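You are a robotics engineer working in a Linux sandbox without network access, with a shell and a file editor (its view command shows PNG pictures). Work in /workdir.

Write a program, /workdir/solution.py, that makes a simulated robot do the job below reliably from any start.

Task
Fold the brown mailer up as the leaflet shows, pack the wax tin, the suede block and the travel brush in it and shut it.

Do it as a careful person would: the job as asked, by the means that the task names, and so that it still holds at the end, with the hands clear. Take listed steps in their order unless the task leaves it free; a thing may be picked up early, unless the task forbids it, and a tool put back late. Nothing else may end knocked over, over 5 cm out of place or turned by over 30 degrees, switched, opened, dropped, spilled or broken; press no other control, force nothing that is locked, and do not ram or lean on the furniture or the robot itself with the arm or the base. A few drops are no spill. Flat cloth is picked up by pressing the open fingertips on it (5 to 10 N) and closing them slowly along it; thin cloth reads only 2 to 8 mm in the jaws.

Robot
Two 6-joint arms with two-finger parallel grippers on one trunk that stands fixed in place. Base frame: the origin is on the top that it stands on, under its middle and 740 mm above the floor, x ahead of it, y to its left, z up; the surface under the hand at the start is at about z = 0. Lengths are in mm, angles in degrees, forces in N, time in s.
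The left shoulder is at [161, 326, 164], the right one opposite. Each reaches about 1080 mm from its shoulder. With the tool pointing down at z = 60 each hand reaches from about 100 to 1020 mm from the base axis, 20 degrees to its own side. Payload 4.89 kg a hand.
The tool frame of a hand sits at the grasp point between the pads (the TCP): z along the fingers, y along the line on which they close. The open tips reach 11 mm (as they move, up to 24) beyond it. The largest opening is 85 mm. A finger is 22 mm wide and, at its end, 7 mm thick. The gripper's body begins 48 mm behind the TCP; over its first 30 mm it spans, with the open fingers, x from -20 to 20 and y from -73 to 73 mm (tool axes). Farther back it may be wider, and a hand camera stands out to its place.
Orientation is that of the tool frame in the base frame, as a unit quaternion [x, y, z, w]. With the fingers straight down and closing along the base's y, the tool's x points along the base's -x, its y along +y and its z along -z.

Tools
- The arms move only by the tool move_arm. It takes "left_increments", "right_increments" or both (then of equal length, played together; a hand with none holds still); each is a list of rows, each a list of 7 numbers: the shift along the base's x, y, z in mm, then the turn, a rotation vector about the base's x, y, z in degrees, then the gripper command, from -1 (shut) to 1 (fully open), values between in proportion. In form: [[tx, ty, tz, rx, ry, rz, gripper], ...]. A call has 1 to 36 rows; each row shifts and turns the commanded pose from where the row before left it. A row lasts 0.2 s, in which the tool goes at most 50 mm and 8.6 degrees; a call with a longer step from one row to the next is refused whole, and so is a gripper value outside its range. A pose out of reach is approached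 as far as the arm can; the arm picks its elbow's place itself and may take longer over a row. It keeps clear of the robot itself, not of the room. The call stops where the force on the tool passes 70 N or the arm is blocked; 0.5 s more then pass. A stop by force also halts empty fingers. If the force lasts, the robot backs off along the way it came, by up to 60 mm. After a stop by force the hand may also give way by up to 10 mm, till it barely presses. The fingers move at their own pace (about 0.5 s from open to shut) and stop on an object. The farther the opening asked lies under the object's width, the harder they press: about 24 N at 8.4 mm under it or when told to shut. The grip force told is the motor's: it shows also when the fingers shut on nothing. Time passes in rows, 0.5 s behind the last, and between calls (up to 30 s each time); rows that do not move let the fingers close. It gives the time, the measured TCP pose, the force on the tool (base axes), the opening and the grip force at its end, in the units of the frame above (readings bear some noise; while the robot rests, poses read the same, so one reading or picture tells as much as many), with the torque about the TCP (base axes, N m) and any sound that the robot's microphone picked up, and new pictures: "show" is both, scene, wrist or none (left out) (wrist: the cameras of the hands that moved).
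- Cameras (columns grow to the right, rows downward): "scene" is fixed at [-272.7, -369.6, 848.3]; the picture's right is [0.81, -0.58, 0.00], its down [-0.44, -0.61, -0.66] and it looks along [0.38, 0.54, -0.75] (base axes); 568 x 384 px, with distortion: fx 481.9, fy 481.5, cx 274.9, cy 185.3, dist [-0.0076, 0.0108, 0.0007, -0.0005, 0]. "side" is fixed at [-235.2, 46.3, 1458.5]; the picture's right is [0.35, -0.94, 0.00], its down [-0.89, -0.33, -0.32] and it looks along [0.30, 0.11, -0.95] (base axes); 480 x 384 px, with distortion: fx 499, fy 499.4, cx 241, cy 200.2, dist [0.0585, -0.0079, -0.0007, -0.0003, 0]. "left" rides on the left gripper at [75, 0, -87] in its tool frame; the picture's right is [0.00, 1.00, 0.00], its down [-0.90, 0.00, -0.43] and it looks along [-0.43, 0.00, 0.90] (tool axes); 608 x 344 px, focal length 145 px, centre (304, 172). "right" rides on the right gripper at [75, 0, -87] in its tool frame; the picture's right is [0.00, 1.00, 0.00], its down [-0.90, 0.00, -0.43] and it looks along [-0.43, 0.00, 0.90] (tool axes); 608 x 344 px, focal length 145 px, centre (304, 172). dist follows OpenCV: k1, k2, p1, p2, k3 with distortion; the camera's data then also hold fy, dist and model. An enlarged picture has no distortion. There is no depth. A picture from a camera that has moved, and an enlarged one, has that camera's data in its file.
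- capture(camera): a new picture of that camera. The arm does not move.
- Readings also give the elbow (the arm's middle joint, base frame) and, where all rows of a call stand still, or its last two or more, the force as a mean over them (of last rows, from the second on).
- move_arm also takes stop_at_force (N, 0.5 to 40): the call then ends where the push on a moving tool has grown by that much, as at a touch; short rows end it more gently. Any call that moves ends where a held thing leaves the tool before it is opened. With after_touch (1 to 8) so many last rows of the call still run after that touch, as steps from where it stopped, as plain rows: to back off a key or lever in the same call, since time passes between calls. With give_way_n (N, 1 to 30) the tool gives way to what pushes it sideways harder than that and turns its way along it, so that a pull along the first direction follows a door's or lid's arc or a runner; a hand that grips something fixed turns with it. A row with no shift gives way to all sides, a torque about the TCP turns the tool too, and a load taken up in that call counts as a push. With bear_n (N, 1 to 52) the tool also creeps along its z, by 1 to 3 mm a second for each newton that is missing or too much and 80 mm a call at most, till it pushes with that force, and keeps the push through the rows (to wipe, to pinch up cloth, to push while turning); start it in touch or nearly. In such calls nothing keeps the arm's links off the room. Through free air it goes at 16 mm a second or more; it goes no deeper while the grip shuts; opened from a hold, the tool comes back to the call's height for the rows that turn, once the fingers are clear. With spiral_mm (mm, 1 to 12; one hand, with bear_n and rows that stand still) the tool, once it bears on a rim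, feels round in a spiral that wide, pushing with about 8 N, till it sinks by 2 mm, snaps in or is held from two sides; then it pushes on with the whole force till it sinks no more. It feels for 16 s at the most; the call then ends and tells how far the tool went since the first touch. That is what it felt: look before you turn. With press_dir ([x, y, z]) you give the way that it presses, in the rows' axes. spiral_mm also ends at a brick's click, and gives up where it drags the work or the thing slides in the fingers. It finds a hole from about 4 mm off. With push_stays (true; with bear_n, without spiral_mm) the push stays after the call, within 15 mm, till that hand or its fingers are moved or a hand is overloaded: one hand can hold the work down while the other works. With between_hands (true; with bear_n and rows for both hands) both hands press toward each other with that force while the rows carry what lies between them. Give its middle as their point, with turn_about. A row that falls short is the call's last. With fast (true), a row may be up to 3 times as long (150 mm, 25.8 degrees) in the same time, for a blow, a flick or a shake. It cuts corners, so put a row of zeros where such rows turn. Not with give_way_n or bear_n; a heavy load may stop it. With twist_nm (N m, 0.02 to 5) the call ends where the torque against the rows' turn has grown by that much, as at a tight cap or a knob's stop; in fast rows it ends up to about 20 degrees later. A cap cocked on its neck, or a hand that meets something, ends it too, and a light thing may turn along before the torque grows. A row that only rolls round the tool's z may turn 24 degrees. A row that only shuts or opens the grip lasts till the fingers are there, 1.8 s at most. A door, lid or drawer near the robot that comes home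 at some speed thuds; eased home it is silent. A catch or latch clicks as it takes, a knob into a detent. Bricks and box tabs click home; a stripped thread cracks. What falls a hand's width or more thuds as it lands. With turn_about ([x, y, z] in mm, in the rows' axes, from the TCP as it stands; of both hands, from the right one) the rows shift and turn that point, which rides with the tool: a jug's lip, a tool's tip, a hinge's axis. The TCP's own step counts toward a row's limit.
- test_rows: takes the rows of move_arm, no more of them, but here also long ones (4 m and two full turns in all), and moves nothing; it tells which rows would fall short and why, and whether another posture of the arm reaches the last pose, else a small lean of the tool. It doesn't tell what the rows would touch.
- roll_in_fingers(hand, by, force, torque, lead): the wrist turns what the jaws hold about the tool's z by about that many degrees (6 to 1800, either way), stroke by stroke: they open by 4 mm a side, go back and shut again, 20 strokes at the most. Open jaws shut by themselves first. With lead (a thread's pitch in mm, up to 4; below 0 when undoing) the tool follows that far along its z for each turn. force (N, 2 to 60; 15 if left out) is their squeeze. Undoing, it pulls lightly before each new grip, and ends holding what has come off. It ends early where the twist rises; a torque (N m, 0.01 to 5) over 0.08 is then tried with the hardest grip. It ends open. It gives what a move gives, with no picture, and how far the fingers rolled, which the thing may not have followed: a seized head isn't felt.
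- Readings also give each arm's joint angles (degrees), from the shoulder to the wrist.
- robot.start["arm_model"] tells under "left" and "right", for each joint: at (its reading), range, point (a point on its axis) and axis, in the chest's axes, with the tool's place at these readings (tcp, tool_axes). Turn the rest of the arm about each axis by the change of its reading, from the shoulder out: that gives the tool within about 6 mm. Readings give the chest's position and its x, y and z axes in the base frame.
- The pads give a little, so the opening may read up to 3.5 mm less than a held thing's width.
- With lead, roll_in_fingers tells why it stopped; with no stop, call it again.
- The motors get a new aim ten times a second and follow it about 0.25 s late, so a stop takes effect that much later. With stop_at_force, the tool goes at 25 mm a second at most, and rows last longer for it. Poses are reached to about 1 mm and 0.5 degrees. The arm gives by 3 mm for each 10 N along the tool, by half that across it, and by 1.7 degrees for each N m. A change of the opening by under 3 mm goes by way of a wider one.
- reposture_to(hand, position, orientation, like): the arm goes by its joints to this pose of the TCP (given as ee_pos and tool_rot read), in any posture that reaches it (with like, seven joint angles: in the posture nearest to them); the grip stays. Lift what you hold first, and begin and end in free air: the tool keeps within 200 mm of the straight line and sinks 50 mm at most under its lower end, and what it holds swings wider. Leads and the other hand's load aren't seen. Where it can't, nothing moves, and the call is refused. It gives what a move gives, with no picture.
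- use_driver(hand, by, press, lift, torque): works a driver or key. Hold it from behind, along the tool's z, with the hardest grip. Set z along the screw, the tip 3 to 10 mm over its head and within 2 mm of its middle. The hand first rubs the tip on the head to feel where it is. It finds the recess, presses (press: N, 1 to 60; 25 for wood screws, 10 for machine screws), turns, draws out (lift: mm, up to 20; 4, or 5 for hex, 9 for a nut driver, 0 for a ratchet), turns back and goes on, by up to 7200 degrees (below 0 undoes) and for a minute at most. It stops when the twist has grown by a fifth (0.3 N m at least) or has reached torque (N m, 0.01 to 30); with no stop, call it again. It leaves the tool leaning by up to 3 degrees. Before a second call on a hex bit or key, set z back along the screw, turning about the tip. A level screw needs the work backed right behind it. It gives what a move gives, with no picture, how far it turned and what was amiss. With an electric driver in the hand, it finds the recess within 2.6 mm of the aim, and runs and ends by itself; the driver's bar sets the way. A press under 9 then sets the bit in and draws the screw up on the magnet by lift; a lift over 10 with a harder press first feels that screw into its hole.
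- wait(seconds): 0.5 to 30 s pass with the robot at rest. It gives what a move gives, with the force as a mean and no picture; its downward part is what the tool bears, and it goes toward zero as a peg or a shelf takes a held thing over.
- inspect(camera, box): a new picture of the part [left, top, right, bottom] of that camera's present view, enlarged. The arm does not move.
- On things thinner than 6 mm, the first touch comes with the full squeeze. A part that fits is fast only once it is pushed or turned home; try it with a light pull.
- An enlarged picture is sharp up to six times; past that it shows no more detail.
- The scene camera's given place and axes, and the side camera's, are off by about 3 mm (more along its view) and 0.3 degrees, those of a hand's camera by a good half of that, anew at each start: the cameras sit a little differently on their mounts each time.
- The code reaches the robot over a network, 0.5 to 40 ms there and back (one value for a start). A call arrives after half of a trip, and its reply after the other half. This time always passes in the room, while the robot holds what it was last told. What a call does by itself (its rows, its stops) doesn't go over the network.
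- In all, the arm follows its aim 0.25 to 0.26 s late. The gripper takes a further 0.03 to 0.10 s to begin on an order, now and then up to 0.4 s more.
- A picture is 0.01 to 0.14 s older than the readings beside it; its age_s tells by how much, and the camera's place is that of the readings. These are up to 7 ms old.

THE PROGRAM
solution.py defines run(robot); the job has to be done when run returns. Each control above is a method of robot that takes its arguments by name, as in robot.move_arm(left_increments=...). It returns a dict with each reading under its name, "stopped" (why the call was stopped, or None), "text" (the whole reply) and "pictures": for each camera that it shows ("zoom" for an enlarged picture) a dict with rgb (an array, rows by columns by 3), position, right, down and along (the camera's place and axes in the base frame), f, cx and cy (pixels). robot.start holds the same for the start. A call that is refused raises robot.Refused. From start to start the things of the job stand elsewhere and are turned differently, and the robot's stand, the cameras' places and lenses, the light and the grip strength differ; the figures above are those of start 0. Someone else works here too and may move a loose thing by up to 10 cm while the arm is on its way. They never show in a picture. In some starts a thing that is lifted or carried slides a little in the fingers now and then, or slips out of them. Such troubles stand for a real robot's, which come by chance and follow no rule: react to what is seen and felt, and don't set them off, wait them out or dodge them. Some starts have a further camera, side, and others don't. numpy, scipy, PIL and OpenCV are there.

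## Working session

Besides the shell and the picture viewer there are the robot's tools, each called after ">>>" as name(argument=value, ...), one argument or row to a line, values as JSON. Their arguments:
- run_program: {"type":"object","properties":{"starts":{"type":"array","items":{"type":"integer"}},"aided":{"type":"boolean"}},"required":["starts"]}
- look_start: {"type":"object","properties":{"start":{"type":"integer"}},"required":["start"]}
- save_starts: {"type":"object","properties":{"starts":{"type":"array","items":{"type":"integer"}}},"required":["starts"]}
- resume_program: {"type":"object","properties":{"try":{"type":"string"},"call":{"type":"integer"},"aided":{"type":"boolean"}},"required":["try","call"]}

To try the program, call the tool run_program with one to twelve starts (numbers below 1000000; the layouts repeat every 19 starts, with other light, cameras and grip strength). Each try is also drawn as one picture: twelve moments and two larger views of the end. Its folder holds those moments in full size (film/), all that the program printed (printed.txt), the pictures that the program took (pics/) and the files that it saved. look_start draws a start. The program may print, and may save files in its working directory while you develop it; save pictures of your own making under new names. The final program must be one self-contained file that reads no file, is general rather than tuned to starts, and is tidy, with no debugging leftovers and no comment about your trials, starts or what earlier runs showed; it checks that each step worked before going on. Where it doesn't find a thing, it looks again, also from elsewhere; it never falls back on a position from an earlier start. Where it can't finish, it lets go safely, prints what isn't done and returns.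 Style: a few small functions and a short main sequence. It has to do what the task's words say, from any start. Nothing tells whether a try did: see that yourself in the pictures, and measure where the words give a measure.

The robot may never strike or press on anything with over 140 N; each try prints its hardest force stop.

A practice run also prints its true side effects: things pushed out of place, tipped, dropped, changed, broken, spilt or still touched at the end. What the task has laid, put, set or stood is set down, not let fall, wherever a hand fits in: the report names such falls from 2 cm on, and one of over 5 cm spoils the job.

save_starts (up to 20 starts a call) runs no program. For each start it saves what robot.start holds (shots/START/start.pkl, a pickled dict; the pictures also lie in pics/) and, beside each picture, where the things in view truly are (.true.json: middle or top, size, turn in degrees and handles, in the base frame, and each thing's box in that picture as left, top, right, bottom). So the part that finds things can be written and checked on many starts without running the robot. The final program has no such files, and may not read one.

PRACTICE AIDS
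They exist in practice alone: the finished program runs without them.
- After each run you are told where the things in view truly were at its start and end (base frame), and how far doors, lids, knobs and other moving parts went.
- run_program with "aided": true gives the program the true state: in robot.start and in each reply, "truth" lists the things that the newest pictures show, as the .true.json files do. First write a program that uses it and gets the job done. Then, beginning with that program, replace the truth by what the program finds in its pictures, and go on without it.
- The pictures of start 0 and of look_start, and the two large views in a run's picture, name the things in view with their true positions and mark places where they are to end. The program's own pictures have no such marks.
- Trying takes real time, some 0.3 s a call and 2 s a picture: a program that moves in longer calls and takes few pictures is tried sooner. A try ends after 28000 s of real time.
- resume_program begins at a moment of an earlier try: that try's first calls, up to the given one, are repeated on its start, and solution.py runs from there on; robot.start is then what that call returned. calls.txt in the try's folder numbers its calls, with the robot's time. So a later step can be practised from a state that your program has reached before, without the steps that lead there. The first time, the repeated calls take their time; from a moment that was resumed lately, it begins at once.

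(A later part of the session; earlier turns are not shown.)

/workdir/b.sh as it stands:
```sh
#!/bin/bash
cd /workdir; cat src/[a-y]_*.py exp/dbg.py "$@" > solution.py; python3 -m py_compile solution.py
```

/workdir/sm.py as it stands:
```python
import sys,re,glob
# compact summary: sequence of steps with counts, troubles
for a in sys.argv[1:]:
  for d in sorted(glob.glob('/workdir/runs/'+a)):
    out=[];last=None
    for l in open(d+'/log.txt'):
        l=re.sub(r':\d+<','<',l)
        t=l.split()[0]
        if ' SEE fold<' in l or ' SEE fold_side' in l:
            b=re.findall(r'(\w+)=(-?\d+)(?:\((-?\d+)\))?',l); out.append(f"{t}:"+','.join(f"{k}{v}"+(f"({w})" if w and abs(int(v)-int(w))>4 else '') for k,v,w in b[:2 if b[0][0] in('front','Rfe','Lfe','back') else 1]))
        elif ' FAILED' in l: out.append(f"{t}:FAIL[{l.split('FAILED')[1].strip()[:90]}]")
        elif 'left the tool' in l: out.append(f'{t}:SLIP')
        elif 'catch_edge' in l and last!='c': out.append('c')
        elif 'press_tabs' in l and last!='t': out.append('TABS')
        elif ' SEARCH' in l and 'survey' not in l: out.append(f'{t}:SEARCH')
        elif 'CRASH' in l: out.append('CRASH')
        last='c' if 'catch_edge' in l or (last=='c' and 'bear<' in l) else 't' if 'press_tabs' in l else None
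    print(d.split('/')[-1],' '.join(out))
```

```bash
cd /workdir && ls -la runs/041* | head -40; python3 sm.py '041*'; ./b.sh; cat exp/dbg.py
```

```text
runs/041_start117:
total 1620
drwxr-xr-x   4 agent agent    4096 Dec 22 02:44 .
drwxr-xr-x 114 agent agent    4096 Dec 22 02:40 ..
-rw-r--r--   1 agent agent    1997 Jan  1  1970 calls.txt
drwxr-xr-x   2 agent agent    4096 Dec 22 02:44 film
-rw-r--r--   1 agent agent 1457478 Jan  1  1970 film.png
-rw-r--r--   1 agent agent    6345 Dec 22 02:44 log.txt
drwxr-xr-x   2 agent agent    4096 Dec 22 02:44 pics
-rw-r--r--   1 agent agent      18 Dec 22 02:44 printed.txt
-rw-r--r--   1 agent agent   82509 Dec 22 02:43 rec.pk
-rw-r--r--   1 agent agent   80422 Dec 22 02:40 solution.py

runs/041_start131:
total 1604
drwxr-xr-x   4 agent agent    4096 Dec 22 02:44 .
drwxr-xr-x 114 agent agent    4096 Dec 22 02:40 ..
-rw-r--r--   1 agent agent    1728 Jan  1  1970 calls.txt
drwxr-xr-x   2 agent agent    4096 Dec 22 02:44 film
-rw-r--r--   1 agent agent 1456370 Jan  1  1970 film.png
-rw-r--r--   1 agent agent    5150 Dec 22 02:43 log.txt
drwxr-xr-x   2 agent agent    4096 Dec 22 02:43 pics
-rw-r--r--   1 agent agent      18 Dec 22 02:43 printed.txt
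-rw-r--r--   1 agent agent   66954 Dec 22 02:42 rec.pk
-rw-r--r--   1 agent agent   80422 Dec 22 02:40 solution.py
041_start117 16:FAIL[pick<transfer out of reach] c
041_start131 c


# ---- practice logging only ----
import pickle, sys, time as _time, traceback
np.set_printoptions(precision=1, suppress=True, linewidth=200)
NM={'front wall':'front','back wall':'back','lid':'lid','tuck flap':'tuck'}
for _s in('left','right'): NM.update({f'{_s} front ear':f'{_s} front ear',f'{_s} back ear':f'{_s} back ear',f'{_s} lid wing':f'{_s} wing',f'{_s} outer wall':f'{_s} wall',f'{_s} wall top':f'{_s} rim',f'{_s} inner wall':f'{_s} inner'})
def short(k): return k if ' ' not in k else k[0].upper()+''.join(w[0] for w in k.split()[1:])+('g' if 'wing' in k else '')
class D: T={}; n=0; t=0.; rec=[]; calls=0; fresh={}; arms=None; eyes=None
def log(*a):
    with open('log.txt','a') as f: print(f'{D.t:.0f}',*a,file=f)
def keep(**k):
    with open('rec.pk','ab') as f: pickle.dump(k,f)
def things(r):
    t=r.get('truth') or []
    if isinstance(t,dict): t=t.get('things',t)
    return {x['name']:x for x in t}
def caller(skip=('move','go','<dictcomp>','<listcomp>','<genexpr>','<lambda>','move_arm','rise','picture','capture')):
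    f=sys._getframe(2); out=[]
    while f and len(out)<2:
        if f.f_code.co_name not in skip and not f.f_code.co_name.startswith('_'): out.append(f'{f.f_code.co_name}:{f.f_lineno}' if not out else f.f_code.co_name)
        f=f.f_back
    return '<'.join(out)
def true_shape(T,last):
    s=dict(last); P={NM[n[13:]]:t for n,t in T.items() if 'now' in t and n[13:] in NM}
    for n,t in P.items(): s[n]=t['now']
    ys=[];cs=[]
    for n,t in P.items():
        if n in('front','back','lid','tuck') or n.endswith(('wall','rim','inner')): ys.append((bearing(t['axis'])-bearing(PANELS[n][2])-s['yaw']+180)%360-180+s['yaw'])
    if ys: s['yaw']=np.mean(ys)
    for n,t in P.items():
        if PANELS[n][0]=='floor': cs.append(np.array(t['pivot'][:2])-spin(z=s['yaw']).apply([*PANELS[n][1],0])[:2])
    if 'brown mailer' in T: cs.append(T['brown mailer']['centre'][:2])
    if cs: s['x'],s['y']=np.mean(cs,0)
    return s,P,bool(cs)
class Proxy:
    def __init__(s,r): s.r=r; s.start=r.start; s.Refused=r.Refused
    def capture(s,camera):
        r=s.r.capture(camera=camera); D.n+=1; D.calls+=1; D.t=r.get('time',D.t); p=r['pictures'][camera]; p['n']=D.n=D.calls; p['cam']=camera; p['truth']=things(r); return r
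    def move_arm(s,**kw):
        r=s.r.move_arm(**kw); D.t=r['time']; D.calls+=1; A=D.arms; o=f'  c{D.calls} {caller()}'
        for h,nm in HANDS.items():
            F=A.axes.inv().apply(r[nm+'_ft_force']); op=r[nm+'_opening']; mv=nm+'_increments' in kw
            if mv:
                tip=A.local((np.array(r[nm+'_ee_pos']),Rotation.from_quat(r[nm+'_tool_rot'])),np.clip(op,0,85)).tip; e=tip-A.at(h).tip
                o+=f' {nm[0].upper()}{tip.round().astype(int)}'+(f' e{e}' if np.linalg.norm(e)>3 else '')
            if np.linalg.norm(F)>2.5: o+=f' {nm[0]}F{F.round().astype(int)}'
            if mv and 1<op<84: o+=f' o{op:.1f}'
        if r['stopped']: o+=' STOP '+str(r['stopped'])[:170]
        for line in r['text'].split('\n'):
            if not line.startswith(('left_','right_','chest','time','left joints','right joints','stopped','stops so far','head pan','hardest press')) and line.strip(): o+=' ~'+line[:170]
        log(re.sub(r'\[ +','[',re.sub(r'(?<=\S)  +',' ',o))); return r
def _patch():
    ai,ei,fo,cl,se,fi,fa,si=Arms.__init__,Eyes.__init__,Eyes.follow,Eyes.close_look,Eyes.search,fitted,Failed.__init__,spot_item
    pic=Eyes.picture
    def _ai(s,r): D.arms=s; ai(s,r)
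    def _ei(s,a): D.eyes=s; ei(s,a); log('mount',s.mount)
    def _pic(s,h): p=pic(s,h); D.rec=(D.rec+[p])[-8:]; return p
    def slim(ps): return [{k:v for k,v in p.items() if k in('n','cam','truth','position','right','down','along','f','cx','cy')} for p in ps]
    def merged(ps):
        T={}
        for p in ps: T.update(p.get('truth',{}))
        return T
    def _fi(g,d,ps): r=fi(g,d,ps); D.fit.append(f'{(np.abs(r[1])<2.5).sum()}/{len(r[1])}'); return r
    def _fo(s,angles=(),pictures=None):
        before=dict(s.shape); D.fit=[]; t=_time.process_time(); r=fo(s,angles,pictures); t=_time.process_time()-t; ps=pictures or D.rec[-2:]; T=merged(ps); ts,P,has=true_shape(T,r)
        o=f"SEE {caller()} p{ps[0]['n']} [{r['x']:.0f} {r['y']:.0f} {r['yaw']:.0f}] {'>'.join(D.fit)} {t:.1f}s"
        if has: o+=f" err{vec(*spin(z=-r['yaw']).apply([r['x']-ts['x'],r['y']-ts['y'],0])[:2],r['yaw']-ts['yaw'])}"
        for k in CREASES:
            if k in dict(angles) or (k in P and max(abs(r[k]-ts[k]),abs(s.shape[k]-ts[k]))>8): o+=f" {short(k)}={r[k]:.0f}"+(f"({ts[k]:.0f})" if k in P else '')
        log(o); keep(kind='follow',who=caller(),before=before,angles=dict(angles),pics=slim(ps),seen=dict(r),t=D.t); return r
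    def _si(*a,**k): r=si(*a,**k); D.sc.append(r[0]); return r
    def off(name,pose,T):
        if name not in T or pose is None: return ''
        t=T[name]; c=t.get('centre') or t.get('top'); return f" err{vec(*(pose[:2]-c[:2]),0 if name=='wax tin' else wrap(pose[2]-t['yaw'],180))} z{c[2]:.0f}"+(f" tilt{t['tilt']}" if t.get('tilt',0)>3 else '')
    def _cl(s,name,p,near,reach=130,base=0.):
        D.sc=[]; r=cl(s,name,p,near); log(f"LOOK {caller()} p{p['n']} {name} {r} sc{np.round(D.sc,2).tolist()}{off(name,r,p['truth'])}")
        keep(kind='close',name=name,pics=slim([p]),near=near,reach=reach,base=base,got=r,items=dict(s.items),t=D.t); return r
    def _se(s,name,pictures=None):
        D.sc=[]
        try: se(s,name,pictures)
        finally: log(f"SEARCH {caller()} p{D.n} {name} {s.items.get(name)} sc{np.round(D.sc,2).tolist()}{off(name,s.items.get(name),merged(pictures or D.rec[-4:]))}")
    def _fa(s,*a): fa(s,*a); log('FAILED',caller(),*a)
    D.sc=[]; D.fit=[]
    Arms.__init__,Eyes.__init__,Eyes.follow,Eyes.close_look,Eyes.search,Eyes.picture,Failed.__init__=_ai,_ei,_fo,_cl,_se,_pic,_fa
    globals().update(fitted=_fi,spot_item=_si)
_patch()
_run=run
def run(robot):
    try: _run(Proxy(robot))
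    except Exception: log('CRASH',traceback.format_exc()); print('CRASH',traceback.format_exc()[-300:])
    log('END cpu',round(_time.process_time()))
```

```bash
cd /workdir && cat runs/041_start117/printed.txt runs/041_start131/printed.txt; diff runs/041_start117/solution.py solution.py | head -120; cut -c1-200 runs/041_start117/log.txt | tail -30; ls exp -lt | head
```

```text
Not finished: exp
Not finished: exp
405,406c405,409
< def tinted(picture):
<     """Adds colour maps to a picture. They rest on ratios of the channels, which shade hardly changes."""
---
> TABLE_TINT = (-18, 17)
> 
> 
> def tints(picture):
>     """How warm, how yellow and how bright each pixel is. The first two are ratios of the channels, which shade hardly changes."""
408c411,422
<     warm, yellow = r - g, g - b
---
>     return np.dstack([r - g, g - b, g])
> 
> 
> def colour_cast(picture):
>     """How far a camera's tints are off, judged by the green table top between the arms."""
>     top = sample(tints(picture), pixels(picture, in_view(picture, np.mgrid[0:260:5, -340:340:5, :1][..., 0].T)))
>     return np.float32([*np.median(top[(top[..., 0] < -4) & (top[..., 2] > 410)], axis=0)[:2] - TABLE_TINT, 0])
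> 
> 
> def tinted(picture, cast):
>     """Adds colour maps to a picture."""
>     warm, yellow, g = (tints(picture) - cast).transpose(2, 0, 1)
414c428
<             "blue": ramp(-yellow, 15, 40), "orange": ramp(warm + yellow + (r - 480) / 5, 35, 95), "light": r / 100}
---
>             "blue": ramp(-yellow, 15, 40), "orange": ramp(warm + yellow + (g + warm - 480) / 5, 35, 95), "light": (g + warm) / 100}
479c493,494
<     shape = max(({**shape, **{k: before[k] + part * (angles[k] - before[k]) for k in angles}} for part in np.linspace(1, 0, 5)), key=score)
---
>     starts = [{k: before[k] + part * (angles[k] - before[k]) for k in angles} for part in np.linspace(1, 0, 5)]
>     shape = max(({**shape, **start} for start in (*starts, dict.fromkeys(angles, 0))), key=score)
614c629
<         self.arms, self.items, self.shunned = arms, {}, []
---
>         self.arms, self.items, self.shunned, self.cast = arms, {}, [], {}
620c635,637
<         return tinted({**picture, "position": picture["position"] + self.mount[hand] @ camera_axes(picture)})
---
>         if hand not in self.cast:
>             self.cast[hand] = colour_cast(picture)
>         return tinted({**picture, "position": picture["position"] + self.mount[hand] @ camera_axes(picture)}, self.cast[hand])
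708,709c725,726
<         """Balls for what stands on the table, places where an arm got stuck, the mailer's raised panels and the other items."""
<         found = [*self.table.standing, *self.shunned, *((*p, 3) for p in np.vstack(folded(self.shape, EDGES))[::4] if p[2] > 8)]
---
>         """Balls for what stands on the table, the mailer's raised panels and the other items."""
>         found = [*self.table.standing, *((*p, 3) for p in np.vstack(folded(self.shape, EDGES))[::4] if p[2] > 8)]
894c911,912
<     """Leads the pinched tuck flap so that the back wall is creased well past square and the lid stays leaning back."""
---
>     """Leads the pinched tuck flap so that the back wall is creased well past square and the lid stays leaning back.
>     Pushed together near the table, a chain whose back wall has been up once buckles upward."""
896c914
<             ([(30, -30, 51, 0), (55, -50, 58, 0), (110, -70, 75, 0), (153, -80, 90, 0)], 7), ([(90, -40, 90, 0)], 0.4))
---
>             ([(30, -30, 51, 0), (37, -42, 51, 0), (45, -54, 51, 0)], 0.6), ([(110, -70, 75, 0), (153, -80, 90, 0)], 7), ([(90, -40, 90, 0)], 0.4))
1076c1094,1095
<     return min(gap(tips, obstacles) + 15, *(room(grasp.hand, above(grasp.way, z), obstacles) for z in (0, 70)))
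---
>     return min(gap(tips, obstacles) + 15, gap(tips, arm_shape(grasp.hand, grasp.way)[0]) - 36,
>                *(room(grasp.hand, above(grasp.way, z), obstacles) for z in (0, 70)))
1131c1150
<     """Tries once to bring an item to a place. Where the arm gets stuck, later plans keep away."""
---
>     """Tries once to bring an item to a place. If the arm gets stuck, later plans shun that grasp."""
1136c1155
<         eyes.shunned.append((*along(arms.to_base(arms.at(grasp.hand)), -200).tip, 0))
---
>         eyes.shunned.append(grasp.way.turn)
1137a1157,1158
>         with suppress(Failed):
>             stand_by(arms, grasp.hand)
1151c1172
< def best_grasp(item, pose, lean, crosswise, obstacles):
---
> def best_grasp(eyes, name, pose, lean, crosswise):
1153c1174,1178
<     return max(((min(grasp_room(g, obstacles), 45), g) for g in grasps(item, pose, lean, crosswise)), key=lambda pair: pair[0])
---
>     def room_of(grasp):
>         return min(grasp_room(grasp, obstacles), 45) - 100 * any((grasp.way.turn * turn.inv()).magnitude() < 0.6 for turn in eyes.shunned)
> 
>     obstacles = eyes.obstacles(name)
>     return max(((room_of(grasp), grasp) for grasp in grasps(ITEMS[name], pose, lean, crosswise)), key=lambda pair: pair[0])
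1169c1194
<         return space if space < 12 else min(space, max(12, best_grasp(item, held_pose(item, grasp, way), item.lean, [item.across], obstacles)[0]))
---
>         return space if space < 12 else min(space, max(12, best_grasp(eyes, name, held_pose(item, grasp, way), item.lean, [item.across])[0]))
1173c1198
<     picks = [best_grasp(item, eyes.items[name] + (0, 0, askew), lean, {item.across, True}, obstacles)
---
>     picks = [best_grasp(eyes, name, eyes.items[name] + (0, 0, askew), lean, {item.across, True})
1219c1244
<     space, grasp = best_grasp(item, eyes.items[name], item.lean, [item.across], eyes.obstacles(name))
---
>     space, grasp = best_grasp(eyes, name, eyes.items[name], item.lean, [item.across])
1380c1405,1408
<     arms.go(1, above(touch, -4, pace=4), above(end, -4, pace=10), above(end, 90))
---
>     arms.go(1, touch._replace(pace=3))
>     arms.go(1, *pause(0.6), end._replace(pace=5), bear_n=8)
>     arms.trust_reading(1)
>     arms.go(1, above(end, 90))
1582,1602d1609
< 
< def peek(tag,arms):
<     T={}
<     for c in('left','scene'): T.update(things(arms.robot.r.capture(camera=c)))
<     P={NM[n[13:]]:t['now'] for n,t in T.items() if 'now' in t and n[13:] in NM}
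<     log('PEEK',vec(*tag).round().astype(int),[P.get(k) for k in('back','lid','tuck')],arms.force(1).round(),arms.read(1,'finger_force'))
< def fold_tray(arms,eyes):
<     legs = (([(25, 0, 65, 4), (60, 0, 85, 5), (107, 0, 120, 5.5)], 3), ([(60, 0, 80, 3)],.4),([(35,0,65,2.5)],.4),([(12, 0, 51, 2)], 0.4))
<     fetch_blank(arms, eyes)
<     turn, last, slipped = down(-90, -17, -15), chain_angles(eyes.shape), 0
<     arms.go(-1, *route(arms, -1, Way(vec(0, -24, 50), turn, 0), 200))
<     eyes.follow()
<     press(arms, -1, (0, -24), turn, 38)
<     for leg, seconds in legs:
121   c64 press:755<fold_tray L[0 -24 8] rF[-1 -1 4]
123   c65 press:757<fold_tray L[0 -25 4] e[0.1 -0.9 10.6] lF[-5 -2 24] rF[-1 0 4]
124   c66 bear:767<press L[0 -25 4] e[0.1 -1. 15.2] lF[-6 0 37] rF[1 -1 4]
131   c67 fold_tray:1596<run lF[-6 1 37] R[31 -11 179] rF[7 3 -4] o2.0
131 PEEK [107   0 120   6] [101.9, 4.6, 10.8] [ 7.  3. -4.] 34.3
134   c68 fold_tray:1596<run lF[-7 0 36] R[30 132 165] rF[2 -1 -2] o2.0
134 PEEK [60  0 80  3] [59.9, 0.7, 19.3] [ 2. -1. -2.] 34.3
136   c69 fold_tray:1596<run lF[-5 -1 35] R[29 191 116] rF[1 -3 -2] o2.0
136 PEEK [35  0 65  2] [35.1, -0.5, 30.1] [ 1. -3. -2.] 34.5
137   c70 fold_tray:1596<run lF[-3 1 35] R[31 222 55] o2.0
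137 PEEK [12  0 51  2] [12.7, -1.6, 39.5] [ 1. -2.  0.] 34.5
138   c71 pull_taut:889<fold_tray lF[-3 0 35] R[30 221 56] rF[-1 -4 0] o2.0
138 PEEK [2] [13.3, -1.6, 38.8] [-1. -4. -0.] 34.3
139   c72 fold_tray:1600<run lF[-3 1 35] R[30 221 56] rF[1 -3 -1] o2.0
139 PEEK [16 -8 51  2] [13.3, -1.6, 38.8] [ 1. -3. -1.] 34.5
140   c73 fold_tray:1600<run lF[-3 0 35] R[30 221 56] o2.0
140 PEEK [ 21 -15  51   1] [13.2, -1.6, 39.6] [0. 1. 0.] 34.7
142   c74 fold_tray:1600<run lF[-3 0 36] R[31 221 56] rF[0 6 2] o2.0
142 PEEK [ 26 -22  51   0] [13.0, -1.6, 40.2] [0. 6. 2.] 34.5
143   c75 fold_tray:1600<run lF[-3 0 36] R[31 221 55] e[0.7 4.7 0.6] rF[2 10 4] o2.0
143 PEEK [ 30 -30  51   0] [13.0, -2.0, 41.2] [ 2. 10.  4.] 34.8
144   c76 fold_tray:1600<run lF[-3 -1 37] R[30 218 65] e[-0.1 6. 1.5] rF[4 13 4] o2.0
144 PEEK [ 36 -35  53   0] [16.6, -2.5, 40.2] [ 4. 13.  4.] 34.4
145   c77 fold_tray:1600<run lF[-4 -2 36] R[30 209 71] rF[2 6 3] o2.0
145 PEEK [ 42 -40  54   0] [37.6, -32.5, 50.1] [2. 6. 3.] 34.4
146   c78 fold_tray:1600<run lF[-3 0 36] R[30 203 78] rF[1 5 1] o2.0
146 PEEK [ 49 -45  56   0] [46.1, -40.8, 51.2] [1. 5. 1.] 34.6
147   c79 fold_tray:1600<run lF[-4 -1 36] R[30 196 85] rF[3 3 2] o2.0
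147 PEEK [ 55 -50  58   0] [52.9, -46.9, 52.2] [3. 3. 2.] 34.6
147 END cpu 18
total 108
-rw-r--r-- 1 agent agent 1226 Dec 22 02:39 chain.py
-rw-r--r-- 1 agent agent 6062 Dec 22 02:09 dbg.py
-rw-r--r-- 1 agent agent  285 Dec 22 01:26 offset.py
-rw-r--r-- 1 agent agent 2655 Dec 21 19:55 h2.py
-rw-r--r-- 1 agent agent  406 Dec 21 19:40 s1.py
-rw-r--r-- 1 agent agent  823 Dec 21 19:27 h3.py
-rw-r--r-- 1 agent agent 1635 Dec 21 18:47 h1.py
-rw-r--r-- 1 agent agent  697 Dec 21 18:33 g5.py
-rw-r--r-- 1 agent agent  309 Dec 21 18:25 g4.py
```

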